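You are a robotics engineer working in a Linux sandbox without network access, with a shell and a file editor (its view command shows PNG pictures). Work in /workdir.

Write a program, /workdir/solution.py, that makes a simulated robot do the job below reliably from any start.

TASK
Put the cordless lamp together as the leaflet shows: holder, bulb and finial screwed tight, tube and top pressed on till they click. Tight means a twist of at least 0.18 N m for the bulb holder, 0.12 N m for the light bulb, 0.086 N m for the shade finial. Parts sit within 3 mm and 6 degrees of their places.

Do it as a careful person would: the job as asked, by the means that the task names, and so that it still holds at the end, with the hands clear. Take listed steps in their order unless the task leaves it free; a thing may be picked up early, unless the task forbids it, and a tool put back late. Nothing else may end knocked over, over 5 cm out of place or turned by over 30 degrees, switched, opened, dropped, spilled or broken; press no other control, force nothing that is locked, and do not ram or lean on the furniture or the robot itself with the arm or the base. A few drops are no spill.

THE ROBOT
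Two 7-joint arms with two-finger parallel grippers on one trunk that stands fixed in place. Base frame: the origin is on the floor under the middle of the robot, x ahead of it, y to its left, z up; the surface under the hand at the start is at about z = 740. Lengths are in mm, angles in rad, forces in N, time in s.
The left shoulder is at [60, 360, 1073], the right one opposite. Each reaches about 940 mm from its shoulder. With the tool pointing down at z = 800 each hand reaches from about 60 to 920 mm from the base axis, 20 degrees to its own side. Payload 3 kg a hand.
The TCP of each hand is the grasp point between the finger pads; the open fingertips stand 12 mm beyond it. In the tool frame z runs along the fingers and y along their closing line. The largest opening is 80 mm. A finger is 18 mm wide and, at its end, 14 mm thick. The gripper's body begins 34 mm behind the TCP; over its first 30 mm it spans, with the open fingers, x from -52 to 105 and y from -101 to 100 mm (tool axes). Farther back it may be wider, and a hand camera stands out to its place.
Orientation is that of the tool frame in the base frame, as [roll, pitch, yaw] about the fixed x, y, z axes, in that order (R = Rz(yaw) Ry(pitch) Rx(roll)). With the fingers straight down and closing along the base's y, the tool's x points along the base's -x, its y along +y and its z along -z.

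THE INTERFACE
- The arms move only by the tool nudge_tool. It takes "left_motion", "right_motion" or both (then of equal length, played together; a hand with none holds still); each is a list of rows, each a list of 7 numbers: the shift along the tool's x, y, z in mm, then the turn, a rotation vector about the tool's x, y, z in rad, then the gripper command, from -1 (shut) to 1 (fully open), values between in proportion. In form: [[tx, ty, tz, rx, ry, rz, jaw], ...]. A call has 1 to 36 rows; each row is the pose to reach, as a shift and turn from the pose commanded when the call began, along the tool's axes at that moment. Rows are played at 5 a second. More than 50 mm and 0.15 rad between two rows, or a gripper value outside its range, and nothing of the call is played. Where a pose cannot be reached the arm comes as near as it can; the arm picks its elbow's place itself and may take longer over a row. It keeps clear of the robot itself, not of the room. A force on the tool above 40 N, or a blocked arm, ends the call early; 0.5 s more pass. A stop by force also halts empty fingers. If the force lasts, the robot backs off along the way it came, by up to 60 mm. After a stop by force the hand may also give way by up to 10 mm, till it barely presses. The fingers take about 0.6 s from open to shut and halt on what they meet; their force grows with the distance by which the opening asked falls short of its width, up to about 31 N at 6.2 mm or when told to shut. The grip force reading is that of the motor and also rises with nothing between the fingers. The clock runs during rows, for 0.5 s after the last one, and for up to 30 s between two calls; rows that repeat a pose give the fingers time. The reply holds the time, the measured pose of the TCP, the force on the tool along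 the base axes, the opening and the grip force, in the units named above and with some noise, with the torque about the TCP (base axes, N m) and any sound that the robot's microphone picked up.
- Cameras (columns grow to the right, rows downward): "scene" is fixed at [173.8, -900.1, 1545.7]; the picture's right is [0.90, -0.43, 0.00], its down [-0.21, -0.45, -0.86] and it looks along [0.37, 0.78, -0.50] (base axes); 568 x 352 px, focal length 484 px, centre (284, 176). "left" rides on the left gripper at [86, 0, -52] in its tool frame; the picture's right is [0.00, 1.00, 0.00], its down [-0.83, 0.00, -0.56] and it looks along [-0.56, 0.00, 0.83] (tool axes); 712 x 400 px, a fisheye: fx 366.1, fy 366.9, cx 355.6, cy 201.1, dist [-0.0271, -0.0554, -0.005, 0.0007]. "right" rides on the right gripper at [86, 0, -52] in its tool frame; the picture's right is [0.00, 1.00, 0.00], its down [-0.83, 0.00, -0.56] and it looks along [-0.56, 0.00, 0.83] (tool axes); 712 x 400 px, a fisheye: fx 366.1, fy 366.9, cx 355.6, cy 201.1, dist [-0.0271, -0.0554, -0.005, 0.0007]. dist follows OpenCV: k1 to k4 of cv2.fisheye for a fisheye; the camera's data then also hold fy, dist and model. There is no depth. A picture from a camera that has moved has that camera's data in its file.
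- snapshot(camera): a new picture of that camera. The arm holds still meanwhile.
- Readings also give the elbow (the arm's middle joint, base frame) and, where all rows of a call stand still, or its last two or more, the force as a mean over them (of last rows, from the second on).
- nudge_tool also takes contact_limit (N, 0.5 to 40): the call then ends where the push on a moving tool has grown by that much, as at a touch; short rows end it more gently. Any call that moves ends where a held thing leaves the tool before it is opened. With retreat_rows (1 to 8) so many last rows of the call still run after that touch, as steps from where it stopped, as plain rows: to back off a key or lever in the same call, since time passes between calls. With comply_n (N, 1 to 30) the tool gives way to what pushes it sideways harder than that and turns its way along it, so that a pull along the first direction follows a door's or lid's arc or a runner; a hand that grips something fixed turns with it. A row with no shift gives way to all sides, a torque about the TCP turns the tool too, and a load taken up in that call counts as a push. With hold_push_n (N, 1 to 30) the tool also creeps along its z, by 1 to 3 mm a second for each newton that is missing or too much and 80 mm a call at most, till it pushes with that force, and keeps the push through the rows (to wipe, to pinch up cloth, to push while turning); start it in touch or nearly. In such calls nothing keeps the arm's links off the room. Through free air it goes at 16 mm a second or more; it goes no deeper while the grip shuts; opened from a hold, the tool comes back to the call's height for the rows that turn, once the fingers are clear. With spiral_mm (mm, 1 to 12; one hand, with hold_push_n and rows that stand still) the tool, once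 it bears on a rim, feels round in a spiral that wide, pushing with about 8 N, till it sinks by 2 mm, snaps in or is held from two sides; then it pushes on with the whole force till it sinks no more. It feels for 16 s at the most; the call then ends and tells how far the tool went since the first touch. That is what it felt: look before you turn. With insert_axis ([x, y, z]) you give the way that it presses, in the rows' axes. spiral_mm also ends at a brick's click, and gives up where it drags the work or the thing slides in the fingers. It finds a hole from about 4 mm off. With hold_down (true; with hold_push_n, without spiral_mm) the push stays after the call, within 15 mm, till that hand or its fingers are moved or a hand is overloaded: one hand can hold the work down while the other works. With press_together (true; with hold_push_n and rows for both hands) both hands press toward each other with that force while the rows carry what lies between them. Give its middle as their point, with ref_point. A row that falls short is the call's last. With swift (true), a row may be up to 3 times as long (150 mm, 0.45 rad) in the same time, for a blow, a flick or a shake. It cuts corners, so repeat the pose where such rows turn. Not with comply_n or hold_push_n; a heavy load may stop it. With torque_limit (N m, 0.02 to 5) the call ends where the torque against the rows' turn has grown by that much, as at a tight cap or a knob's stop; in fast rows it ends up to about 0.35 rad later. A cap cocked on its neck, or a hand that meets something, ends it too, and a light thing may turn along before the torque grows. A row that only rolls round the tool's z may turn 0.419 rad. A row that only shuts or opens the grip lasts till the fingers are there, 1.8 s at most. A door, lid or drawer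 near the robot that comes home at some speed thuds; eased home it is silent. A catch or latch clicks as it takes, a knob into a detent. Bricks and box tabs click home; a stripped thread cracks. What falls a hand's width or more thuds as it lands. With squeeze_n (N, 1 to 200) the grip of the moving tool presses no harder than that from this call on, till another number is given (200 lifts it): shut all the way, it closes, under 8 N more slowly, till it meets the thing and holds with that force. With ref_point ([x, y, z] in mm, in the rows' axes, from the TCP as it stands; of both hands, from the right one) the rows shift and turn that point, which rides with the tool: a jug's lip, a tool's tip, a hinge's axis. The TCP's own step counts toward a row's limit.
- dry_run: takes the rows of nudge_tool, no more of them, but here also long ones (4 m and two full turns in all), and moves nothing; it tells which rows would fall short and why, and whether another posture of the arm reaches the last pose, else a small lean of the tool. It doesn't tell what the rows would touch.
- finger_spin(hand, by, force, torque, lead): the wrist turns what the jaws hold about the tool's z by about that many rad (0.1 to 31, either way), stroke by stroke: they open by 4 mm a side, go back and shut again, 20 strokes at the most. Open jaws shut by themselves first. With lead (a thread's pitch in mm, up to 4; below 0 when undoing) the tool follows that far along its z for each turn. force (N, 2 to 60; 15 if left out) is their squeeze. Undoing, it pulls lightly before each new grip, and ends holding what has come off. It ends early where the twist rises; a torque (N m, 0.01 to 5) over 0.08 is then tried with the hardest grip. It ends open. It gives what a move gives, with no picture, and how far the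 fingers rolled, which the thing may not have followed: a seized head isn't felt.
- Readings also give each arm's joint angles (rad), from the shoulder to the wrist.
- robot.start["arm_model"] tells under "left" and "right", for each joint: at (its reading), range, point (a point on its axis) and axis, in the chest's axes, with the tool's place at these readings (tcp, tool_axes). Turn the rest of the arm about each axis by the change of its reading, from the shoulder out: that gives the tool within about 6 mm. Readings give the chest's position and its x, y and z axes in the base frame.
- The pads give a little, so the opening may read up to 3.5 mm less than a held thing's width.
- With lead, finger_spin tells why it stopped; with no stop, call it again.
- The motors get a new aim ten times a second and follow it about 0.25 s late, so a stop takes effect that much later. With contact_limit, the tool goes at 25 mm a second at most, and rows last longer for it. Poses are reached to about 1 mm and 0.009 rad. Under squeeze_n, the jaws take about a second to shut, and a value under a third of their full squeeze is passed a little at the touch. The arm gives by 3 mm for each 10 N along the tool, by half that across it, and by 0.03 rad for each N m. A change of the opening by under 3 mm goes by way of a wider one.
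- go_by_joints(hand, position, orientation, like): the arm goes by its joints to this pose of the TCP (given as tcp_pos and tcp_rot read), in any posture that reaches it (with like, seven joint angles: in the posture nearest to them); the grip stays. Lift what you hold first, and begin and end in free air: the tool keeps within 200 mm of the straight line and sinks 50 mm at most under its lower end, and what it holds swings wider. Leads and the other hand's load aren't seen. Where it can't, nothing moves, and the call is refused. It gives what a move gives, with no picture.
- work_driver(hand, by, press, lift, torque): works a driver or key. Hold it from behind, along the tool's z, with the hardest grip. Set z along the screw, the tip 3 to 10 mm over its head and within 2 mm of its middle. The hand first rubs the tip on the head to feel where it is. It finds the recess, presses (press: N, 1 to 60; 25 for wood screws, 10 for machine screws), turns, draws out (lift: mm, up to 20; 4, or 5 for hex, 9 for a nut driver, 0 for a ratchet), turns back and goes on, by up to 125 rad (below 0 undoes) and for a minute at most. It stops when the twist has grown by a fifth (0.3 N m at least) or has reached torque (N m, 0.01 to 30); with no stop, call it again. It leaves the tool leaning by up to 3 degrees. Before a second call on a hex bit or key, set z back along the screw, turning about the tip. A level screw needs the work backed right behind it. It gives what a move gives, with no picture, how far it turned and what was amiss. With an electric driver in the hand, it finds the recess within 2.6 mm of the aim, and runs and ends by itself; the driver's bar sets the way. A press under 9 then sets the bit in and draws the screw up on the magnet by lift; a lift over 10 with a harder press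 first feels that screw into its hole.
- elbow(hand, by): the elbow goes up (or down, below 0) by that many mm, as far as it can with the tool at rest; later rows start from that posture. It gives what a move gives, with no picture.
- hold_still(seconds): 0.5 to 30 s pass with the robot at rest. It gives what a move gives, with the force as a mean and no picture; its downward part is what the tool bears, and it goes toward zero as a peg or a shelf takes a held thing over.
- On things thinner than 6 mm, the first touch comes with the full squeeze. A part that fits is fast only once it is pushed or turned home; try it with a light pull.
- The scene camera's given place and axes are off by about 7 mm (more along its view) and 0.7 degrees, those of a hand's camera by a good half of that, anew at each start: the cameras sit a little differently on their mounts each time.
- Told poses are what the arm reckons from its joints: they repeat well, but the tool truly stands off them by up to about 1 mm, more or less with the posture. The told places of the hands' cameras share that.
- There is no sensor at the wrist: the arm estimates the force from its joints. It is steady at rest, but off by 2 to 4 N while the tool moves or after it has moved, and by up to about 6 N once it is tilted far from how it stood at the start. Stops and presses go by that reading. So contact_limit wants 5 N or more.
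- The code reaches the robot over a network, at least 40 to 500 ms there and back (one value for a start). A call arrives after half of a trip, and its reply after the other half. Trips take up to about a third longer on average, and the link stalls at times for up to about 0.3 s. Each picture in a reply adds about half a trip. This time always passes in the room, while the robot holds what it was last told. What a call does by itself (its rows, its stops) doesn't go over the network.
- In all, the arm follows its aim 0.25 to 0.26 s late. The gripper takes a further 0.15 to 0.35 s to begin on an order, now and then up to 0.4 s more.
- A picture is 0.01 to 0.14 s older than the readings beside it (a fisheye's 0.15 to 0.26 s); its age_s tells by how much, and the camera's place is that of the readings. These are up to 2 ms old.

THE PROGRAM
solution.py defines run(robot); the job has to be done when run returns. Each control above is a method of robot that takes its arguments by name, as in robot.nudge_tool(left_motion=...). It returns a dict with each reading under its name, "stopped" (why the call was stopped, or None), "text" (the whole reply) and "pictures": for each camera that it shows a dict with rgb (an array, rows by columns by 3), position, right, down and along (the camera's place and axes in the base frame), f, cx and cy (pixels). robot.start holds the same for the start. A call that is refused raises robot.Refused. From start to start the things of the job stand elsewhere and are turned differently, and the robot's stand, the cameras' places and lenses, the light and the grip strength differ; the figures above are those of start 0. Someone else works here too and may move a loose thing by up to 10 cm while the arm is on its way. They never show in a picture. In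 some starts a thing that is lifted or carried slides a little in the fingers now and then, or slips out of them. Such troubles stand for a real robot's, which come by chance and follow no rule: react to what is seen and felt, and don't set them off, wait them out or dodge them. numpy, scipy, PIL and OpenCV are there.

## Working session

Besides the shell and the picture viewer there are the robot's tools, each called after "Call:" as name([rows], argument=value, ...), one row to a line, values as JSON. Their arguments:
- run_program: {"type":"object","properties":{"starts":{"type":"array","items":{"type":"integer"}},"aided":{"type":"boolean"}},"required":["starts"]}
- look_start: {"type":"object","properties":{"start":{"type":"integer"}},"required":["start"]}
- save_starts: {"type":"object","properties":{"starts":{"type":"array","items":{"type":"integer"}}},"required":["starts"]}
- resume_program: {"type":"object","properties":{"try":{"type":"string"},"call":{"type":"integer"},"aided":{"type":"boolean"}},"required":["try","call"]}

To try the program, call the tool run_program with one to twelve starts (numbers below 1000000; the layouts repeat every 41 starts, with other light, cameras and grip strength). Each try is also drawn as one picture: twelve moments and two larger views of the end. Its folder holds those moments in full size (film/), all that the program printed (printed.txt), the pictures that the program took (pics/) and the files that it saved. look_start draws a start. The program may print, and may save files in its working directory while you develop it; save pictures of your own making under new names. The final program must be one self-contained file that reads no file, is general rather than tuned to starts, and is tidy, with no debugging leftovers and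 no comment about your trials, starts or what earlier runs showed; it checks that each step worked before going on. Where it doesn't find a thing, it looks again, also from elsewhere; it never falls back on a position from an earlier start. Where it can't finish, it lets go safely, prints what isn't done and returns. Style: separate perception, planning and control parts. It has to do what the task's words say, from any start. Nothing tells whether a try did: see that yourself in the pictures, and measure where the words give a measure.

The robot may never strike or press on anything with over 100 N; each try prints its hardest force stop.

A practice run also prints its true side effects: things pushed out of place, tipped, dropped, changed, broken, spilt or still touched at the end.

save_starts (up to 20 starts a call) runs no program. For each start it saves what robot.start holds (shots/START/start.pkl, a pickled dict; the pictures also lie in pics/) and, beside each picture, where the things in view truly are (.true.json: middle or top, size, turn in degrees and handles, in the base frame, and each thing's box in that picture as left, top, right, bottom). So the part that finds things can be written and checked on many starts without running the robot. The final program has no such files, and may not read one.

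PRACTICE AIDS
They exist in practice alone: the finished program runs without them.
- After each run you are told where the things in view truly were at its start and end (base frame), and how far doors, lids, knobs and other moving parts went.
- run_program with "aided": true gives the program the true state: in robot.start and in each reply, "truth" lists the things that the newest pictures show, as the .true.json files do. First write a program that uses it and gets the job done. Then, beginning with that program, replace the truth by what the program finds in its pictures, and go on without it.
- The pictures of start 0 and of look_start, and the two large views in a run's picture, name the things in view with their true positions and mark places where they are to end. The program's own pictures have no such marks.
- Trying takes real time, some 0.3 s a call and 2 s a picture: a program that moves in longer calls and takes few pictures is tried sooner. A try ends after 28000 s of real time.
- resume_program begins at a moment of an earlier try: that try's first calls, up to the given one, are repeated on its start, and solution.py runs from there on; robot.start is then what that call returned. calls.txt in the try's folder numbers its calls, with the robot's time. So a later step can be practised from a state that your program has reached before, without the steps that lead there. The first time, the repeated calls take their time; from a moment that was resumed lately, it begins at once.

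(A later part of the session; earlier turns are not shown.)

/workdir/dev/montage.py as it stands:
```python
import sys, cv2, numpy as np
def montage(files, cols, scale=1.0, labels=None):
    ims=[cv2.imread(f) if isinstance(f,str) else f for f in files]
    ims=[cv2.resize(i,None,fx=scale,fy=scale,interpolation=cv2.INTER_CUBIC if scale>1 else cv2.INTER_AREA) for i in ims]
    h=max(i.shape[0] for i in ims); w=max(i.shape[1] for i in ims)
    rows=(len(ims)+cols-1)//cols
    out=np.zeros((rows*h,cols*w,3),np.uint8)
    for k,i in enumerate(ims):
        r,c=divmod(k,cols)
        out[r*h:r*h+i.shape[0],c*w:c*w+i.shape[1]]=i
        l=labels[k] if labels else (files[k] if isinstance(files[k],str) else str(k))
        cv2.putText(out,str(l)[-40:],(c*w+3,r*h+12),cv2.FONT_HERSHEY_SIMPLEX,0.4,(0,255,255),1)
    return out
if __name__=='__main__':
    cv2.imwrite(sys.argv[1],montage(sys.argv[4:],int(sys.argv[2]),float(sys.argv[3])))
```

```bash
cd /workdir && ls -la . src dev runs && cat src/a_parts.py
```

```text
.:
total 44
drwxr-xr-x  9 agent agent 4096 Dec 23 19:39 .
drwxr-xr-x 22 root  root  4096 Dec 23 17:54 ..
drwxr-xr-x  2 agent agent 4096 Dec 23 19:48 dev
drwxr-xr-x  2 agent agent 4096 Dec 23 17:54 pics
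drwxr-xr-x 33 agent agent 4096 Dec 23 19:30 runs
drwxr-xr-x 22 agent agent 4096 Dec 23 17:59 shots
-rw-r--r--  1 agent agent 7545 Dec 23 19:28 solution.py
drwxr-xr-x  2 agent agent 4096 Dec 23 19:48 src
drwxr-xr-x  3 agent agent 4096 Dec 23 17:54 start0
drwxr-xr-x  2 agent agent 4096 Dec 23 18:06 view

dev:
total 80
drwxr-xr-x 2 agent agent 4096 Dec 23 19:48 .
drwxr-xr-x 9 agent agent 4096 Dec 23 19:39 ..
-rw-r--r-- 1 agent agent 3892 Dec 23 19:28 base.py
-rw-r--r-- 1 agent agent 1354 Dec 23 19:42 core.py
-rw-r--r-- 1 agent agent  321 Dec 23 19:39 data.py
-rw-r--r-- 1 agent agent 3653 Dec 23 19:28 exp_survey.py
-rw-r--r-- 1 agent agent 1158 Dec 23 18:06 layouts.py
-rw-r--r-- 1 agent agent  832 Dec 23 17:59 montage.py
-rw-r--r-- 1 agent agent 6141 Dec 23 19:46 mounts.pkl
-rw-r--r-- 1 agent agent 1824 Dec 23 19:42 prof.py
-rw-r--r-- 1 agent agent 3754 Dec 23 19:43 prof2.py
-rw-r--r-- 1 agent agent 1424 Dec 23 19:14 rect.py
-rw-r--r-- 1 agent agent  451 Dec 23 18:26 sheet.py
-rw-r--r-- 1 agent agent  997 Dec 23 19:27 slides.py
-rw-r--r-- 1 agent agent  709 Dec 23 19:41 t1.py
-rw-r--r-- 1 agent agent  595 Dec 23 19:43 t2.py
-rw-r--r-- 1 agent agent 1088 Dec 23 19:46 t3.py
-rw-r--r-- 1 agent agent  568 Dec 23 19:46 t4.py
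-rw-r--r-- 1 agent agent 1355 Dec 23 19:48 t5.py

runs:
total 132
drwxr-xr-x 33 agent agent 4096 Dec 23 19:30 .
drwxr-xr-x  9 agent agent 4096 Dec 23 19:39 ..
drwxr-xr-x  4 agent agent 4096 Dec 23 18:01 002_start13
drwxr-xr-x  4 agent agent 4096 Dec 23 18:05 003_start13
drwxr-xr-x  4 agent agent 4096 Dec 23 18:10 004_start13
drwxr-xr-x  4 agent agent 4096 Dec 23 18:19 005_start13
drwxr-xr-x  4 agent agent 4096 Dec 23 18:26 006_start13
drwxr-xr-x  4 agent agent 4096 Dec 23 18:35 007_start13
drwxr-xr-x  4 agent agent 4096 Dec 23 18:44 008_start13
drwxr-xr-x  4 agent agent 4096 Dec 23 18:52 009_start13
drwxr-xr-x  4 agent agent 4096 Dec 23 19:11 010_start13
drwxr-xr-x  4 agent agent 4096 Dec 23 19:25 011_start0
drwxr-xr-x  4 agent agent 4096 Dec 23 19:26 011_start1
drwxr-xr-x  4 agent agent 4096 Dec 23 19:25 011_start2
drwxr-xr-x  4 agent agent 4096 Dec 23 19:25 011_start3
drwxr-xr-x  4 agent agent 4096 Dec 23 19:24 011_start4
drwxr-xr-x  4 agent agent 4096 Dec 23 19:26 011_start5
drwxr-xr-x  4 agent agent 4096 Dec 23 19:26 011_start6
drwxr-xr-x  4 agent agent 4096 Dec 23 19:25 011_start7
drwxr-xr-x  4 agent agent 4096 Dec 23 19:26 011_start8
drwxr-xr-x  4 agent agent 4096 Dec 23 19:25 011_start9
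drwxr-xr-x  4 agent agent 4096 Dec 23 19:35 012_start10
drwxr-xr-x  4 agent agent 4096 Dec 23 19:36 012_start11
drwxr-xr-x  4 agent agent 4096 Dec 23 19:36 012_start12
drwxr-xr-x  4 agent agent 4096 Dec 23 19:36 012_start14
drwxr-xr-x  4 agent agent 4096 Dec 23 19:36 012_start15
drwxr-xr-x  4 agent agent 4096 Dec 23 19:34 012_start16
drwxr-xr-x  4 agent agent 4096 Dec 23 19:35 012_start17
drwxr-xr-x  4 agent agent 4096 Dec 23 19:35 012_start18
drwxr-xr-x  4 agent agent 4096 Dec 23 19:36 012_start19
drwxr-xr-x  4 agent agent 4096 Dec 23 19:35 012_start41
drwxr-xr-x  4 agent agent 4096 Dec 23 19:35 012_start42
drwxr-xr-x  4 agent agent 4096 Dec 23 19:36 012_start43

src:
total 40
drwxr-xr-x 2 agent agent  4096 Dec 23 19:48 .
drwxr-xr-x 9 agent agent  4096 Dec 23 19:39 ..
-rw-r--r-- 1 agent agent  5565 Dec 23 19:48 a_parts.py
-rw-r--r-- 1 agent agent 12811 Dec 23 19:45 b_percep.py
-rw-r--r-- 1 agent agent  5468 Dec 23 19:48 c_find.py
"""Puts the cordless lamp together with two arms and their hand cameras.

Lengths are in mm, angles in rad, places in the robot's base frame. The file has four parts:
the catalogue of the lamp's parts, perception, planning and control.
"""
import itertools
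from dataclasses import dataclass, field

import cv2
import numpy as np
from scipy import ndimage, optimize
from scipy.spatial.transform import Rotation

TABLE = 740.0
UP = np.array([0.0, 0.0, 1.0])
SIDES = ("left", "right")


def unit(v):
    return v / (np.linalg.norm(v, axis=-1, keepdims=True) + 1e-12)


def turned(vector):
    return Rotation.from_rotvec(vector).as_matrix()


def frame_about(axis):
    """Three orthonormal rows, the last of which is the axis."""
    first = unit(np.cross([0.0, 1.0, 0.0] if abs(axis[1]) < 0.9 else [1.0, 0.0, 0.0], axis))
    return np.array([first, np.cross(axis, first), axis])


def wrapped(angle):
    return (angle + np.pi) % (2 * np.pi) - np.pi


def ramp(value, zero_at, one_at):
    return np.clip((value - zero_at) / (one_at - zero_at), 0.0, 1.0)


# ======================================================================================
# The lamp's parts
# ======================================================================================

@dataclass(eq=False)
class Part:
    """A body of revolution. Heights count from its underside, along its axis."""
    name: str
    colour: str
    solids: list            # convex pieces from the bottom up, each a list of (radius, height)
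    rims: list              # visible circles inside the outline: (radius, height, +1 top or -1 underside)
    seat: float = 0.0       # height of its underside over the table in the finished lamp
    grip: float = 0.0       # height at which it is gripped
    width: float = 0.0      # what the gripper reads when it holds it there

    def __post_init__(self):
        self.solids = [np.array(solid, float) for solid in self.solids]
        self.profile = np.vstack(self.solids)
        self.radius, self.height = self.profile.max(axis=0)
        levels = np.arange(0.25, self.height, 0.5)
        radii = np.max([np.interp(levels, solid[:, 1], solid[:, 0], 0, 0) for solid in self.solids], axis=0)
        self.middle = float(np.average(levels, weights=radii ** 2))

    def rest_height(self, lean):
        """Height of its middle over the table when its axis leans by that much."""
        radius, height = self.profile.T
        return float(np.max(radius * abs(np.sin(lean)) + (self.middle - height) * np.cos(lean)))

    def resting_leans(self):
        """The leans at which it can come to rest, upright first."""
        leans = np.radians(np.arange(0, 181, 2))
        heights = np.array([self.rest_height(lean) for lean in leans])
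        return leans[heights <= ndimage.minimum_filter1d(heights, 21, mode="mirror")]


FOOT = Part("lamp foot", "brass",
            [[(61, 0), (61, 9), (55, 13), (40, 18), (20, 22)], [(4.8, 22), (4.4, 151.5)]], [])
SEAT = Part("seat disc", "brass", [[(26.9, 0), (26.9, 8.4), (24, 10.5), (12, 13)]],
            [(6.1, 13, 1), (6.1, 0, -1)], seat=22, grip=14, width=52)
VASE = Part("pear vase", "teal", [[(19, 0), (25, 7), (27.2, 17), (24.6, 30), (19, 45), (13.6, 57)]],
            [(5.4, 57, 1), (5.4, 0, -1)], seat=35, grip=25, width=55.5)
RING = Part("spacer ring", "brass", [[(16.4, 0), (16.4, 10), (15.5, 11)]],
            [(6.1, 11, 1), (6.1, 0, -1)], seat=93, grip=14, width=32.4)
BEAD = Part("round bead", "blue", [[(11, 0), (16, 5), (19, 11), (19.8, 17), (19, 23), (16, 29), (11, 34)]],
            [(5.3, 33, 1), (5.3, 1, -1)], seat=104, grip=17, width=40)
DISH = Part("gallery dish", "brass", [[(28.6, 0), (28.9, 13.3)]],
            [(5.8, 3.6, 1), (5.8, 0, -1)], seat=138, grip=14, width=58)
HOLDER = Part("bulb holder", "black", [[(13.5, 0), (13.5, 31)]],
              [(7, 31, 1), (5, 0, -1)], seat=142, grip=26, width=27)
BULB = Part("light bulb", "white",
            [[(6.2, 0), (6.2, 12)], [(9.7, 12), (14.7, 22), (17.3, 33), (17.3, 43), (14.4, 52), (9, 58), (1, 61)]],
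            [], seat=161.3, grip=42, width=33)
TUBE = Part("opal tube", "white", [[(25, 0), (25, 89.5)]],
            [(21.2, 89.5, 1), (21.2, 0, -1)], seat=142, grip=75, width=49.2)
TOP = Part("studded top", "brass",
           [[(20.7, 0), (20.7, 6.5)], [(25.6, 6.5), (25.6, 13.3), (23.5, 16.5)], [(2.7, 16.5), (2.7, 42.5)]],
           [], seat=225, grip=15, width=50.6)
SHADE = Part("lamp shade", "beige", [[(85, 0), (65.8, 99.5)], [(11.1, 90), (11.1, 107.7)]],
             [(62.8, 99.5, 1), (3.8, 107.7, 1)], seat=152, grip=110, width=21)
FINIAL = Part("shade finial", "brass", [[(11.4, 0), (11.5, 13), (8.8, 20), (4.5, 25), (1, 27.6)]],
              [(3, 0, -1)], seat=260, grip=18, width=23)
ORDER = (SEAT, VASE, RING, BEAD, DISH, HOLDER, BULB, TUBE, TOP, SHADE, FINIAL)


@dataclass
class Pose:
    """Where a part is: the middle of its underside, and its axis."""
    base: np.ndarray
    axis: np.ndarray = field(default_factory=UP.copy)

    def at(self, height):
        return self.base + height * self.axis

    @property
    def lean(self):
        return float(np.arccos(np.clip(self.axis[2], -1.0, 1.0)))


def standing(xy, height=0.0):
    return Pose(np.array([xy[0], xy[1], TABLE + height]))


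def resting(part, xy, heading, lean):
    """The pose of a part that rests on the table with its middle over xy."""
    axis = np.array([np.sin(lean) * np.cos(heading), np.sin(lean) * np.sin(heading), np.cos(lean)])
    return Pose(np.array([xy[0], xy[1], TABLE + part.rest_height(lean)]) - part.middle * axis, axis)
```

```bash
cd /workdir && cat src/b_percep.py src/c_find.py
```

```text
# ======================================================================================
# Perception
# ======================================================================================

class Lens:
    """What is learnt about one hand's camera: its error on the mount, and the table's tint."""

    def __init__(self):
        self.mount = np.zeros(6)        # shift and turn, in the camera's axes
        self.tint = None
        self.sightings = []


class Picture:
    """A fisheye picture with its colour and edge measures."""

    def __init__(self, data, lens, tcp, tool_axes, opening):
        self.lens, self.data = lens, data
        self.tcp, self.tool_axes = tcp, tool_axes
        self.told = np.array(data["position"], float), np.array([data["right"], data["down"], data["along"]], float)
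        self.colour = self._colour_against_table(data["rgb"])
        self.edges = self._edge_tensor()
        self.usable = self._usable(opening)

    def _colour_against_table(self, rgb):
        """Log brightness, redness and blueness, each nought on the table."""
        red, green, blue = cv2.split(np.log(cv2.GaussianBlur(rgb.astype(np.float32), (0, 0), 0.8) + 8))
        colour = np.dstack([green, red - green, blue - green])
        rows, columns = green.shape
        usual = np.median(colour[rows // 12:rows * 2 // 3:3, columns // 5:-columns // 5:3], axis=(0, 1))
        if self.lens.tint is None:
            self.lens.tint = usual[1:]
        return colour - np.array([usual[0], *self.lens.tint], np.float32)

    def _edge_tensor(self):
        weighted = self.colour * np.array([1.0, 3.0, 1.2], np.float32)
        dx, dy = (cv2.Sobel(weighted, -1, *order, scale=0.125) for order in ((1, 0), (0, 1)))
        return np.dstack([(dx * dx - dy * dy).sum(axis=2), (2 * dx * dy).sum(axis=2)])

    def _usable(self, opening):
        """1 where neither the lens's rim nor a finger is seen."""
        mask = np.zeros(self.colour.shape[:2], np.uint8)
        cv2.circle(mask, (round(self.data["cx"]), round(self.data["cy"])), round(0.93 * self.data["f"]), 1, -1)
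        mask[:2], mask[-2:] = 0, 0
        for side in (-1, 1):
            corners = [(x, side * (opening / 2 + y), z) for x in (-11, 11)
                       for y, z in ((0, 13), (17, 13), (0, -34), (42, -34))]
            outline = cv2.convexHull(self.pixels(self.tcp + np.array(corners) @ self.tool_axes.T).astype(np.int32))
            cv2.fillPoly(mask, [outline], 0)
            cv2.polylines(mask, [outline], True, 0, 9)
        return mask

    @property
    def eye(self):
        return mounted(self.told, self.lens.mount)[0]

    def in_camera(self, points):
        eye, axes = mounted(self.told, self.lens.mount)
        return (points - eye) @ axes.T

    def pixels(self, points):
        x, y, z = np.moveaxis(self.in_camera(points), -1, 0)
        off_axis = np.hypot(x, y) + 1e-9
        angle = np.minimum(np.arctan2(off_axis, z), 1.3)
        scale = angle * np.polyval([*self.data["dist"][::-1], 1.0], angle * angle) / off_axis
        return np.stack([self.data["f"] * scale * x + self.data["cx"],
                         self.data["fy"] * scale * y + self.data["cy"]], axis=-1)

    def likeness(self, name, colour=None):
        """How far each pixel looks like a material, from 0 to 1."""
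        bright, red, blue = np.moveaxis(self.colour if colour is None else colour, -1, 0)
        if name == "brass":
            return np.maximum(ramp(blue, -0.4, -0.65) * ramp(red, -0.1, 0.0), 0.7 * ramp(bright, 0.3, 0.45))
        if name == "teal":
            return ramp(red, -0.2, -0.4)
        if name == "blue":
            return ramp(blue, 0.22, 0.4) * ramp(red, 0.1, 0.0)
        if name == "black":
            return ramp(bright, -0.6, -0.95) * ramp(abs(blue), 0.4, 0.25) * ramp(red, -0.2, -0.1)
        if name == "white":
            return np.maximum(ramp(red, 0.02, 0.05), ramp(bright, 0.2, 0.3)) * ramp(blue, -0.3, -0.2)
        if name == "beige":
            return ramp(red, 0.02, 0.06) * ramp(blue, -0.06, -0.15) * ramp(blue, -0.7, -0.5)
        return ramp(red, 0.055, 0.035) * ramp(red, -0.2, -0.12) * ramp(abs(blue), 0.28, 0.2) * ramp(bright, -0.9, -0.7)


def mounted(told, mount):
    """A camera's place and axes, from the told ones and the error of its mount."""
    position, axes = told
    return position + mount[:3] @ axes, cv2.Rodrigues(mount[3:])[0] @ axes


def sample(image, pixels):
    """The image's values at an array of pixels that has two dimensions."""
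    return cv2.remap(image, pixels.astype(np.float32), None, cv2.INTER_LINEAR)


# ---- outlines ------------------------------------------------------------------------

CIRCLE = np.array([(np.cos(a), np.sin(a), 0.0) for a in np.linspace(0, 2 * np.pi, 64, endpoint=False)])


def surface_points(profile):
    """Points on the circles of a profile, in the part's own axes."""
    return (profile[:, 0, None, None] * CIRCLE + profile[:, 1, None, None] * UP).reshape(-1, 3)


def contour(part, pose, eye, spacing):
    """The lines of a part as seen from the eye, a point every `spacing` rad of view.

    Gives the points and their tangents, and for each whether it lies on the outer outline.
    """
    axes = frame_about(pose.axis)
    view = frame_about(unit(pose.at(part.height / 2) - eye))
    eye_height = (eye - pose.base) @ pose.axis

    def flat(points):
        seen = (points - eye) @ view.T
        return (seen[:, :2] / np.maximum(seen[:, 2:], 1.0)).astype(np.float32)

    def loop_round(local):
        points = pose.base + local @ axes
        corners = points[cv2.convexHull(flat(points), returnPoints=False)[:, 0]]
        corners = np.vstack([corners, corners[:1]])
        run = np.r_[0, np.cumsum(np.linalg.norm(np.diff(unit(corners - eye), axis=0), axis=1))]
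        stations = np.linspace(0, run[-1], max(8, int(run[-1] / spacing)), endpoint=False)
        ahead, behind = (np.column_stack([np.interp(stations + step, run, c, period=run[-1]) for c in corners.T])
                         for step in (spacing / 4, -spacing / 4))
        return (ahead + behind) / 2, unit(ahead - behind), flat(corners)

    def within(points, border):
        sides, to_points = np.diff(border, axis=0), flat(points)[:, None] - border[:-1]
        return (sides[:, 0] * to_points[..., 1] - sides[:, 1] * to_points[..., 0] >= 0).all(axis=1)

    loops = [loop_round(surface_points(solid)) for solid in part.solids]
    lines = []
    for i, (points, tangents, _) in enumerate(loops):
        shown, outer = np.ones(len(points), bool), np.ones(len(points), bool)
        for j, (_, _, border) in enumerate(loops):
            if j != i:
                overlaps = within(points, border)
                outer &= ~overlaps
                if (j > i) == (eye_height > part.solids[max(i, j)][0, 1]):
                    shown &= ~overlaps
        lines.append((points[shown], tangents[shown], outer[shown]))
    for radius, height, face in part.rims:
        if face * (eye_height - height) > 0.35 * np.linalg.norm(eye - pose.base):
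            points, tangents, _ = loop_round(surface_points(np.array([[radius, height]], float)))
            lines.append((points, tangents, np.zeros(len(points), bool)))
    return (np.concatenate(column) for column in zip(*lines))


class Trace:
    """A part's contour laid over a picture, with the picture's edges across it."""
    STEP = 0.5

    def __init__(self, picture, part, pose):
        self.picture, self.part, self.pose = picture, part, pose
        size = (part.radius + part.height / 2) / np.linalg.norm(pose.at(part.height / 2) - picture.eye)
        points, tangents, outer = contour(part, pose, picture.eye, np.clip(size / 12, 0.006, 0.014))
        pixels = picture.pixels(points)
        tangents = unit(picture.pixels(points + 0.2 * tangents) - pixels)
        seen = sample(picture.usable, pixels[None])[0] > 0
        self.share = seen.mean()
        self.points, self.pixels, self.outer = points[seen], pixels[seen], outer[seen]
        self.normals = tangents[seen, ::-1] * [1, -1]

    def shift_by(self, pose):
        """How far each point moves across the contour when the part takes another pose."""
        swing = turned(np.cross(self.pose.axis, pose.axis))
        moved = pose.base + (self.points - self.pose.base) @ swing.T
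        return ((self.picture.pixels(moved) - self.pixels) * self.normals).sum(axis=1)

    def edges_within(self, reach):
        """Offsets across the contour, and for each point and offset the strength of an edge that peaks there."""
        steps = int(reach / self.STEP) + 2
        offsets = np.arange(-steps, steps + 1) * self.STEP
        across = self.pixels[:, None] + offsets[:, None] * self.normals[:, None]
        along = self.normals[:, None, ::-1] * [1, -1]
        tensor = sum(sample(self.picture.edges, across + k * along) for k in (-1, 0, 1)) / 3
        nx, ny = self.normals.T[..., None]
        energy = tensor[..., 0] * (nx * nx - ny * ny) + tensor[..., 1] * 2 * nx * ny
        strength = ndimage.gaussian_filter1d(np.sqrt(np.maximum(energy, 0)), 1.0, axis=1)
        peaks = strength >= ndimage.maximum_filter1d(strength, 5, axis=1)
        peaks[:, [0, -1]] = False
        alike = self.picture.likeness(self.part.colour, sample(self.picture.colour, across))
        leaves_part = ramp(ndimage.convolve1d(alike, [-1, 0, 0, 0, 0, 0, 0, 0, 1], axis=1, mode="nearest"), 0.0, 0.5)
        fitting = np.where(self.outer[:, None], 0.55 + 0.45 * leaves_part, 0.7)
        return offsets, peaks * fitting * strength ** 2 / (strength ** 2 + 0.03 ** 2)

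    def nearest_edges(self, reach=2.5):
        offsets, strength = self.edges_within(reach)
        best = (strength * np.exp(-0.5 * (offsets / (0.6 * reach)) ** 2)).argmax(axis=1)
        return offsets[best], strength[np.arange(len(best)), best]

    def support(self):
        """How well the picture bears out the contour, from 0 to 1."""
        offset, strength = self.nearest_edges()
        return float(np.mean(strength * np.exp(-0.5 * (offset / 1.2) ** 2)))

    def stands_out(self):
        """How far the part's colour lies just inside the outline, and not just outside it."""
        pixels, normals = self.pixels[self.outer], self.normals[self.outer]
        if not len(pixels):
            return 0.0
        inside, outside = (self.picture.likeness(self.part.colour, sample(self.picture.colour, (pixels + k * normals)[None]))
                           for k in (-3, 3))
        return float(inside.mean() * (1 - 0.7 * outside.mean()))


def fit(pictures, part, pose_of, spans):
    """Lays a part's contour on the pictures' edges.

    pose_of turns a few numbers into a pose; each is searched within its span about nought.
    Gives the best numbers and the traces there, or None if too little of the part is in view.
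    """
    spans = np.array(spans, float)
    values = np.zeros(len(spans))
    for attempt in range(5):
        traces = [Trace(picture, part, pose_of(values)) for picture in pictures]
        traces = [trace for trace in traces if trace.share > 0.3]
        if not traces:
            return None
        if attempt == 4:
            return values, traces
        slopes = np.vstack([np.column_stack([100 * trace.shift_by(pose_of(values + step)) for step in np.diag(spans) / 100])
                            for trace in traces])
        if attempt < 2:
            values = values + spans * _best_on_grid(traces, slopes, 0.3 ** attempt)
        else:
            offset, strength = np.hstack([trace.nearest_edges() for trace in traces])
            weight = strength / (1 + (offset / 1.2) ** 2)
            normal = slopes.T @ (weight[:, None] * slopes) + 4 * np.eye(len(spans))
            values = values + spans * np.linalg.solve(normal, slopes.T @ (weight * offset) - 4 * values / spans)


def _best_on_grid(traces, slopes, share):
    """The step, as a share of the spans, that brings most contour points onto edges."""
    swings = share * np.percentile(abs(slopes), 90, axis=0)
    counts = np.clip(np.ceil(swings), 1, 30 if len(swings) < 3 else 9).astype(int)
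    grid = np.array(list(itertools.product(*(np.linspace(-share, share, 2 * n + 1) for n in counts))))
    found = [trace.edges_within(swings.sum() + 3) for trace in traces]
    offsets, strength = found[0][0], np.vstack([edges for _, edges in found])
    blur = max(1.0, 0.7 * (swings / counts).max()) / Trace.STEP
    taper = np.arange(-int(2 * blur), int(2 * blur) + 1)
    nearness = ndimage.grey_dilation(strength, structure=np.exp(-0.5 * (taper / blur) ** 2)[None] - 1)
    index = np.clip(np.rint((grid @ slopes.T - offsets[0]) / Trace.STEP).astype(int), 0, len(offsets) - 1)
    score = nearness[np.arange(len(slopes)), index].mean(axis=1)
    return grid[np.argmax(score - 0.02 * (grid ** 2).sum(axis=1) / share ** 2)]


# ---- finding parts on the table ------------------------------------------------------

CELL = 4.0
CORNER = np.array([200.0, -760.0])
GRID = np.stack(np.meshgrid(CORNER[0] + CELL * np.arange(230), CORNER[1] + CELL * np.arange(410), indexing="ij"), -1)


def grid_at(height):
    return np.dstack([GRID, np.full(GRID.shape[:2], TABLE + height)])


def likely_places(part, pictures, height, count):
    """The places where most pictures show a patch of the part's colour and size at that height."""
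    votes, views = 0.0, 0.3
    for picture in pictures:
        pixels = picture.pixels(grid_at(height))
        seen = sample(picture.usable, pixels)
        votes, views = votes + seen * picture.likeness(part.colour, sample(picture.colour, pixels)), views + seen
    size = 0.7 * part.radius / CELL
    response = ndimage.gaussian_filter(votes / views, size) - ndimage.gaussian_filter(votes / views, 1.6 * size)
    peaks = (response == ndimage.maximum_filter(response, 5)) & (response > 0.04)
    return GRID[peaks][np.argsort(-response[peaks])[:count]]


def quality(trace):
    return trace.support() * (0.5 + 0.5 * trace.stands_out())


def best_views(part, pose, pictures, count):
    """The nearest pictures that have most of the part in their frame."""
    def framed(picture):
        return sample(picture.usable, picture.pixels(pose.base + surface_points(part.profile)[::7] @ frame_about(pose.axis))[None]).mean() > 0.7
    return sorted(filter(framed, pictures), key=lambda picture: np.linalg.norm(picture.eye - pose.base))[:count]


def shifted(pose):
    return lambda step: Pose(pose.base + [step[0], step[1], 0.0], pose.axis)


@dataclass
class Find:
    part: Part
    pose: Pose
    score: float
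    traces: list

    @property
    def xy(self):
        return self.pose.at(self.part.middle)[:2]


def try_place(part, pose, pictures, span, views=4):
    """Fits the part near a pose in each picture by itself, and scores how well they agree."""
    fits = [fit([picture], part, shifted(pose), [span, span]) for picture in best_views(part, pose, pictures, views)]
    fits = [(quality(traces[0]), step, traces[0]) for step, traces in filter(None, fits)]
    fits.sort(key=lambda entry: -entry[0])
    if not fits:
        return Find(part, pose, 0.0, [])
    scores, steps, traces = zip(*fits[:max(2, len(fits) - 1)])
    step = np.average(steps, axis=0, weights=np.array(scores) ** 4 + 1e-9)
    agree = ramp(np.linalg.norm(steps - step, axis=1), 16.0, 8.0)
    return Find(part, shifted(pose)(step), float(np.mean(scores * agree)), list(traces))


def find_standing(parts, pictures, taken=()):
    """Shares out the things seen among the parts, the best match first."""
    finds = []
    for part in parts:
        for xy in likely_places(part, pictures, part.middle, 7 if part.colour in ("brass", "white") else 3):
            finds.append(try_place(part, standing(xy), pictures, 12 + part.radius / 8))
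    chosen = {}
    for find in sorted(finds, key=lambda find: -find.score):
        others = [*taken, *((other.part, other.xy) for other in chosen.values())]
        if find.part not in chosen and find.score > SURE and apart(find, others):
            chosen[find.part] = find
    return chosen


SURE = 0.33


def apart(find, others):
    return all(np.linalg.norm(find.xy - xy) > 0.6 * (find.part.radius + part.radius) for part, xy in others)


def note_sightings(find, landmark):
    """Keeps the bearings of a standing part for the calibration of the cameras."""
    for trace in find.traces:
        if trace.share > 0.7 and trace.support() > 0.45:
            height = trace.points[:, 2].mean() - TABLE
            bearing = unit(trace.picture.in_camera(np.r_[trace.pose.base[:2], TABLE + height]))
            trace.picture.lens.sightings.append((landmark, trace.pose.base[:2], height, trace.picture.told, bearing))


def calibrate(lenses):
    """Finds the cameras' errors on their mounts from things that were seen from several places."""
    starts = {landmark: xy for lens in lenses for landmark, xy, *_ in lens.sightings}
    number = {landmark: i for i, landmark in enumerate(starts)}
    spread = np.array([3.5, 3.5, 3.5, 0.005, 0.005, 0.005])
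    tables = []
    for lens in lenses:
        rows = [(number[landmark], height, *told, bearing) for landmark, _, height, told, bearing in lens.sightings]
        tables.append([np.array(column) for column in zip(*rows)])

    def misfit(values):
        mounts, places = values[:6 * len(lenses)].reshape(-1, 6), values[6 * len(lenses):].reshape(-1, 2)
        errors = [mounts.ravel()]
        for mount, table in zip(mounts * spread, tables):
            if table:
                index, height, position, axes, bearing = table
                seen = np.einsum("nij,nj->ni", axes, np.column_stack([places[index], TABLE + height]) - position)
                seen = (seen - mount[:3]) @ turned(mount[3:]).T
                distance = np.linalg.norm(seen, axis=1, keepdims=True)
                errors.append(((seen - distance * bearing) / np.hypot(0.5, 0.0015 * distance)).ravel())
        return np.concatenate(errors)

    first = np.concatenate([lens.mount / spread for lens in lenses] + list(starts.values()))
    values = optimize.least_squares(misfit, first, loss="soft_l1", f_scale=1.5).x
    for lens, mount in zip(lenses, values[:6 * len(lenses)].reshape(-1, 6)):
        lens.mount = mount * spread
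    return dict(zip(starts, values[6 * len(lenses):].reshape(-1, 2)))
```

```bash
cd /workdir && cat dev/core.py dev/data.py dev/t5.py dev/base.py dev/exp_survey.py
```

```text
import sys,glob
sys.path.insert(0,'/workdir/dev')
from data import *
from montage import montage
for _f in sorted(glob.glob('/workdir/src/[a-z]_*.py')): exec(compile(open(_f).read(),_f,'exec'))
np.set_printoptions(precision=2,suppress=True,linewidth=170)
PARTS={p.name:p for p in (FOOT,)+ORDER}
def pic_of(p,lenses):
    s=p['state'];h=p['side']
    q=Picture(p,lenses[h],np.array(s[h+'_tcp_pos']),Rotation.from_euler('xyz',s[h+'_tcp_rot']).as_matrix(),s[h+'_gripper_width'])
    q.tag=p['tag'];q.side=h;q.truth={t['name']:t for t in p.get('truth') or []}
    return q
def overlay(tr,size=360,gamma=0.75,traces=None):
    pic=tr.picture; lo,hi=tr.pixels.min(0),tr.pixels.max(0); c=(lo+hi)/2; half=max(hi-lo)/2*1.15+6; k=size/(2*half)
    M=np.array([[k,0,size/2-k*c[0]],[0,k,size/2-k*c[1]]])
    im=cv2.warpAffine((255*(pic.data['rgb'][...,::-1]/255.)**gamma).astype('u1'),M,(size,size),flags=cv2.INTER_CUBIC)
    for t in traces or [tr]:
        for p,o in zip(t.pixels,t.outer):
            cv2.circle(im,tuple(np.rint((M[:,:2]@p+M[:,2])*8).astype(int)),8,(255,0,255) if o else (255,255,0),-1,cv2.LINE_AA,3)
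    return im
def on_table(xy): return lambda v: standing(np.array(xy[:2])+v)
def lenses_for(r):
    M=pickle.load(open('/workdir/dev/mounts.pkl','rb'))[r]; out={}
    for s in SIDES: out[s]=Lens(); out[s].mount,out[s].tint=M[s]
    return out
import pickle,glob,numpy as np,functools
RUNS=sorted(glob.glob('/workdir/runs/011_start*'))+sorted(glob.glob('/workdir/runs/012_start*'))
def load(r): return pickle.load(open(r+'/log.pkl','rb'))
def truth_of(pics):
    T={}
    for p in pics:
        for t in p.get('truth') or []: T.setdefault(t['name'],t)
    return T
from core import *
import time
print({p.name:(round(p.middle,1),np.degrees(p.resting_leans())) for p in ORDER})
E1=[];E2=[]
for r in RUNS[10:]+RUNS[:10]:
    L=load(r); lenses={s:Lens() for s in SIDES}; S=[p for p in L if p['tag']=='survey']; T=truth_of(S)
    t0=time.time(); P=[pic_of(p,lenses) for p in S]
    F=find_standing((FOOT,)+ORDER,P); t1=time.time()
    for f in F.values(): note_sightings(try_place(f.part,f.pose,P,10,8),f.part)
    X=calibrate(list(lenses.values())); t2=time.time()
    err={p.name:np.linalg.norm(X.get(p,F[p].xy)-T[p.name]['centre'][:2]) if p in F else -1 for p in (FOOT,)+ORDER}
    print(r[-8:],'%.1f %.1f'%(t1-t0,t2-t1),'score',np.array([F[p].score if p in F else 0 for p in (FOOT,)+ORDER]),'maxerr %.1f'%max(err.values()),{n:round(e) for n,e in err.items() if e>4 or e<0})
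    for p in L:
        if p['tag'].endswith(' over'):
            n=p['tag'][:-5]; q=pic_of(p,lenses)
            if n in q.truth:
                res=fit([q],PARTS[n],on_table(q.truth[n]['centre']),[5,5])
                if res: fw=-q.tool_axes[:2,0]; E1.append((res[0]@fw,res[0]@[-fw[1],fw[0]],quality(res[1][0]),list(PARTS).index(n)))
E1=np.array(E1)
for i,n in enumerate(PARTS):
    a=E1[E1[:,3]==i]
    if len(a): print('%-14s'%n,len(a),'mean',a[:,:2].mean(0),'sd',a[:,:2].std(0),'max',abs(a[:,:2]).max(0),'q',np.percentile(a[:,2],[0,50]))
import numpy as np, cv2, os, sys, time, pickle
from scipy.spatial.transform import Rotation as Rot
np.set_printoptions(precision=2,suppress=True)
def rpy(r): return Rot.from_euler('xyz', r).as_matrix()
DOWN = np.array([[-1.,0,0],[0,1,0],[0,0,-1]])
def Rz(a): return Rot.from_rotvec([0,0,a]).as_matrix()
def Ry(a): return Rot.from_rotvec([0,a,0]).as_matrix()
def Rx(a): return Rot.from_rotvec([a,0,0]).as_matrix()
import builtins
_F=open('out.txt','w')
def print(*a): builtins.print(*a,file=_F,flush=True)
CAM = np.array([86,0,-52.])
LOG=[]
STATE={}
TRUTH={}
def note(r):
    STATE.update({k:v for k,v in r.items() if k not in('pictures','truth')})
    for t in r.get('truth',[]): TRUTH[t['name']]=t
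def extra(r):
    keys=('clock','left_','right_','chest','stops so far','left joints','right joints')
    return [l for l in r['text'].split('\n') if not l.startswith(keys)]
class Arm:
    def __init__(s, robot, side):
        if not STATE: note(robot.start)
        s.robot, s.side = robot, side
        s.jaw = 1.0 if STATE[side+'_grasp_force']<3 else -1.0
        s.sync()
    def sync(s): s.cp, s.cR = s.p, s.R
    @property
    def p(s): return np.array(STATE[s.side+'_tcp_pos'], float)
    @property
    def R(s): return rpy(STATE[s.side+'_tcp_rot'])
    @property
    def w(s): return STATE[s.side+'_gripper_width']
    def show(s,tag,r):
        print(f"[{STATE['clock']}]",s.side,tag,'->',s.p,'F',STATE[s.side+'_force'],'T',STATE[s.side+'_torque'],'w',s.w,STATE[s.side+'_grasp_force'],r['stopped'],extra(r))
    def go(s, p, R=None, step=40, settle=1, **kw):
        p0, R0 = s.cp, s.cR
        R = R0 if R is None else R
        p=np.array(p,float)
        d = R0.T @ (p - p0)
        w = Rot.from_matrix(R0.T @ R).as_rotvec()
        n = max(1, int(np.ceil(max(np.linalg.norm(d)/step, np.linalg.norm(w)/0.13))))
        rows = [list(map(float,[*(d*k/n), *(w*k/n), s.jaw])) for k in range(1, n+1)]
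        rows+=[rows[-1]]*settle
        r = s.robot.nudge_tool(**{s.side+'_motion': rows}, **kw); note(r)
        s.cp,s.cR=p,R
        if r['stopped'] or 'hold_push_n' in kw or 'comply_n' in kw or 'out of reach' in r['text']: s.sync()
        elif np.linalg.norm(STATE[s.side+'_force'])<5:
            s.cp=s.cp+0.4*(s.p-s.cp); s.cR=s.cR@Rot.from_rotvec(0.4*Rot.from_matrix(s.cR.T@s.R).as_rotvec()).as_matrix()
        s.show(f'go {p} {kw}',r)
        return r
    def dz(s,d,**kw): return s.go(s.cp+[0,0,d],**kw)
    def grip(s,width=None,**kw):
        s.jaw=-1.0 if width is None else width/40-1
        r=s.robot.nudge_tool(**{s.side+'_motion': [[0,0,0,0,0,0,s.jaw]]}, **kw); note(r)
        if r['stopped']: s.sync()
        s.show(f'grip {width} {kw}',r); return r
    def call(s,name,**kw):
        r=getattr(s.robot,name)(**kw); note(r); s.show(f'{name} {kw}',r); return r
    def snap(s,tag='',cam=None):
        r = s.robot.snapshot(camera=cam or s.side); note(r)
        p=dict(r['pictures'][cam or s.side]); p.update(tag=tag,side=cam or s.side,state=dict(STATE),truth=r.get('truth'))
        LOG.append(p)
        return p
def save(): pickle.dump(LOG,open('log.pkl','wb'))

def tr(n): t=TRUTH[n]; print('   TRUTH',n,t['centre'],t['foot_top_z'],'yaw',t['yaw'],'tilt',t['tilt'])
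def pick(a,n,z,yaw,up=960,open_=80):
    a.jaw=open_/40-1
    for k in range(3):
        x,y,_=TRUTH[n]['centre']
        if k==0: a.go([a.cp[0],a.cp[1],max(up,a.cp[2])]); a.go([x,y,up],Rz(yaw)@DOWN)
        a.go([x,y,TRUTH[n]['foot_top_z'][1]+20],Rz(yaw)@DOWN); a.snap(n+' over')
        if np.hypot(x-TRUTH[n]['centre'][0],y-TRUTH[n]['centre'][1])<2: break
    a.go([x,y,z],Rz(yaw)@DOWN,step=15); a.snap(n+' at')
    a.grip(); a.snap(n+' gripped'); off=a.p-[x,y,740]; off_t=a.R.T@np.array([-off[0],-off[1],0]); off_t[1]=0
    a.go([x,y,up],Rz(yaw)@DOWN)
    return off[2],off_t
def park(a): 
    a.go([a.cp[0],a.cp[1],max(1050,a.cp[2])]); a.go([450,350 if a.side=='left' else -350,1050],DOWN)

SH={'left':np.array([60,360.]),'right':np.array([60,-360.])}
GZ={'seat disc':754,'pear vase':764,'spacer ring':754,'round bead':757,'gallery dish':754,'bulb holder':766,'light bulb':782,'opal tube':815,'studded top':755,'lamp shade':850,'shade finial':758}
def both(robot,arms,goals):
    n=1;ds=[]
    for a,(p,R) in zip(arms,goals):
        d=a.cR.T@(np.array(p,float)-a.cp); w=Rot.from_matrix(a.cR.T@R).as_rotvec(); ds.append((d,w))
        n=max(n,int(np.ceil(max(np.linalg.norm(d)/45,np.linalg.norm(w)/0.14))))
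    m={}
    for a,(d,w) in zip(arms,ds):
        rows=[list(map(float,[*(d*k/n),*(w*k/n),a.jaw])) for k in range(1,n+1)]
        m[a.side+'_motion']=rows+[rows[-1]]
    r=robot.nudge_tool(**m); note(r)
    for a in arms: a.sync(); a.show('both',r)
def clear(n,yaw):
    c=np.array(TRUTH[n]['centre'][:2]); z=GZ[n]
    for m,t in TRUTH.items():
        if m==n: continue
        d=Rz(-yaw)[:2,:2]@(np.array(t['centre'][:2])-c); r=max(t['size'][:2])/2+8
        top=t['foot_top_z'][1]
        if m=='leaflet':
            if c[0]>t['centre'][0]-96-70 and abs(c[1]-t['centre'][1])<330: return False
            continue
        if top>z+26 and np.hypot(max(0,abs(d[1])-101),max(0,d[0]-52,-105-d[0]))<r: return False
        if top>z-14 and np.hypot(max(0,abs(d[1])-62),max(0,abs(d[0])-12))<r: return False
        if m=='lamp foot' and d[0]<0 and np.hypot(*d)<220: return False
    return True
def survey(robot,L,R,tag):
    d=np.radians
    views=[((400,-300,0,5),(400,300,0,5)),((640,-330,65,0),(640,130,65,0)),((640,-30,-65,0),(640,330,-65,0)),((520,-30,0,0),(560,330,10,0))]
    for vr,vl in views:
        both(robot,[R,L],[([x,y,1050],Rz(d(a))@Ry(d(t))@DOWN) for x,y,a,t in (vr,vl)])
        R.snap(tag); L.snap(tag)
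    both(robot,[R,L],[([400,-330,1050],DOWN),([400,330,1050],DOWN)])
def run(robot):
  try:
    L,R=Arm(robot,'left'),Arm(robot,'right')
    for c,p in robot.start['pictures'].items():
        p=dict(p); p.update(tag='start',side=c,state=dict(STATE),truth=robot.start.get('truth')); LOG.append(p)
    survey(robot,L,R,'survey')
    F=np.array(TRUTH['lamp foot']['centre'][:2])
    for n in GZ:
        if n not in TRUTH: continue
        c=np.array(TRUTH[n]['centre'][:2])
        a=min((L,R),key=lambda a:np.linalg.norm(c-SH[a.side]))
        if np.linalg.norm(c-SH[a.side])>775: continue
        ys=[y for y in (0,0.5,-0.5,1,-1) if clear(n,y)]
        if not ys: continue
        yaw=ys[0]; Rg=Rz(yaw)@DOWN
        a.jaw=0.25 if n=='lamp shade' else 1
        a.go([*c,960],Rg)
        for k in range(3):
            c=np.array(TRUTH[n]['centre'][:2]); top=TRUTH[n]['foot_top_z'][1]
            a.go([*c,top+30],Rg); a.snap(n+' over'); tr(n)
            if np.linalg.norm(c-TRUTH[n]['centre'][:2])<2: break
        if not clear(n,yaw): a.go([*c,1000]); a.go([400,SH[a.side][1],1050],DOWN); continue
        r=a.go([*c,GZ[n]],Rg,step=15)
        a.grip(); a.snap(n+' gripped'); tr(n)
        up=1040 if n in('lamp shade','opal tube') else 960
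        a.go([*c,up],Rg); a.snap(n+' lifted'); tr(n)
        if a.w>5:
            a.go([F[0]-120,SH[a.side][1]*0.2,up],Rz(yaw+0.4)@DOWN); a.snap(n+' carried'); tr(n)
        if a.w>5:
            a.go([*c,up],Rg)
        if a.w>5:
            a.go([*c,GZ[n]+20],Rg); a.snap(n+' back'); tr(n)
        if a.w>5:
            a.go([*c,GZ[n]-1],Rg,step=5,contact_limit=6)
            a.grip(50 if n=='lamp shade' else 80); a.go([*a.cp[:2],1000])
            a.go([400,SH[a.side][1],1050],DOWN)
        else:
            a.grip(80); a.go([*a.cp[:2],1000]); a.snap(n+' left'); a.go([400,SH[a.side][1],1050],DOWN)
            survey(robot,L,R,'fallen'); tr(n)
  finally: save()
```

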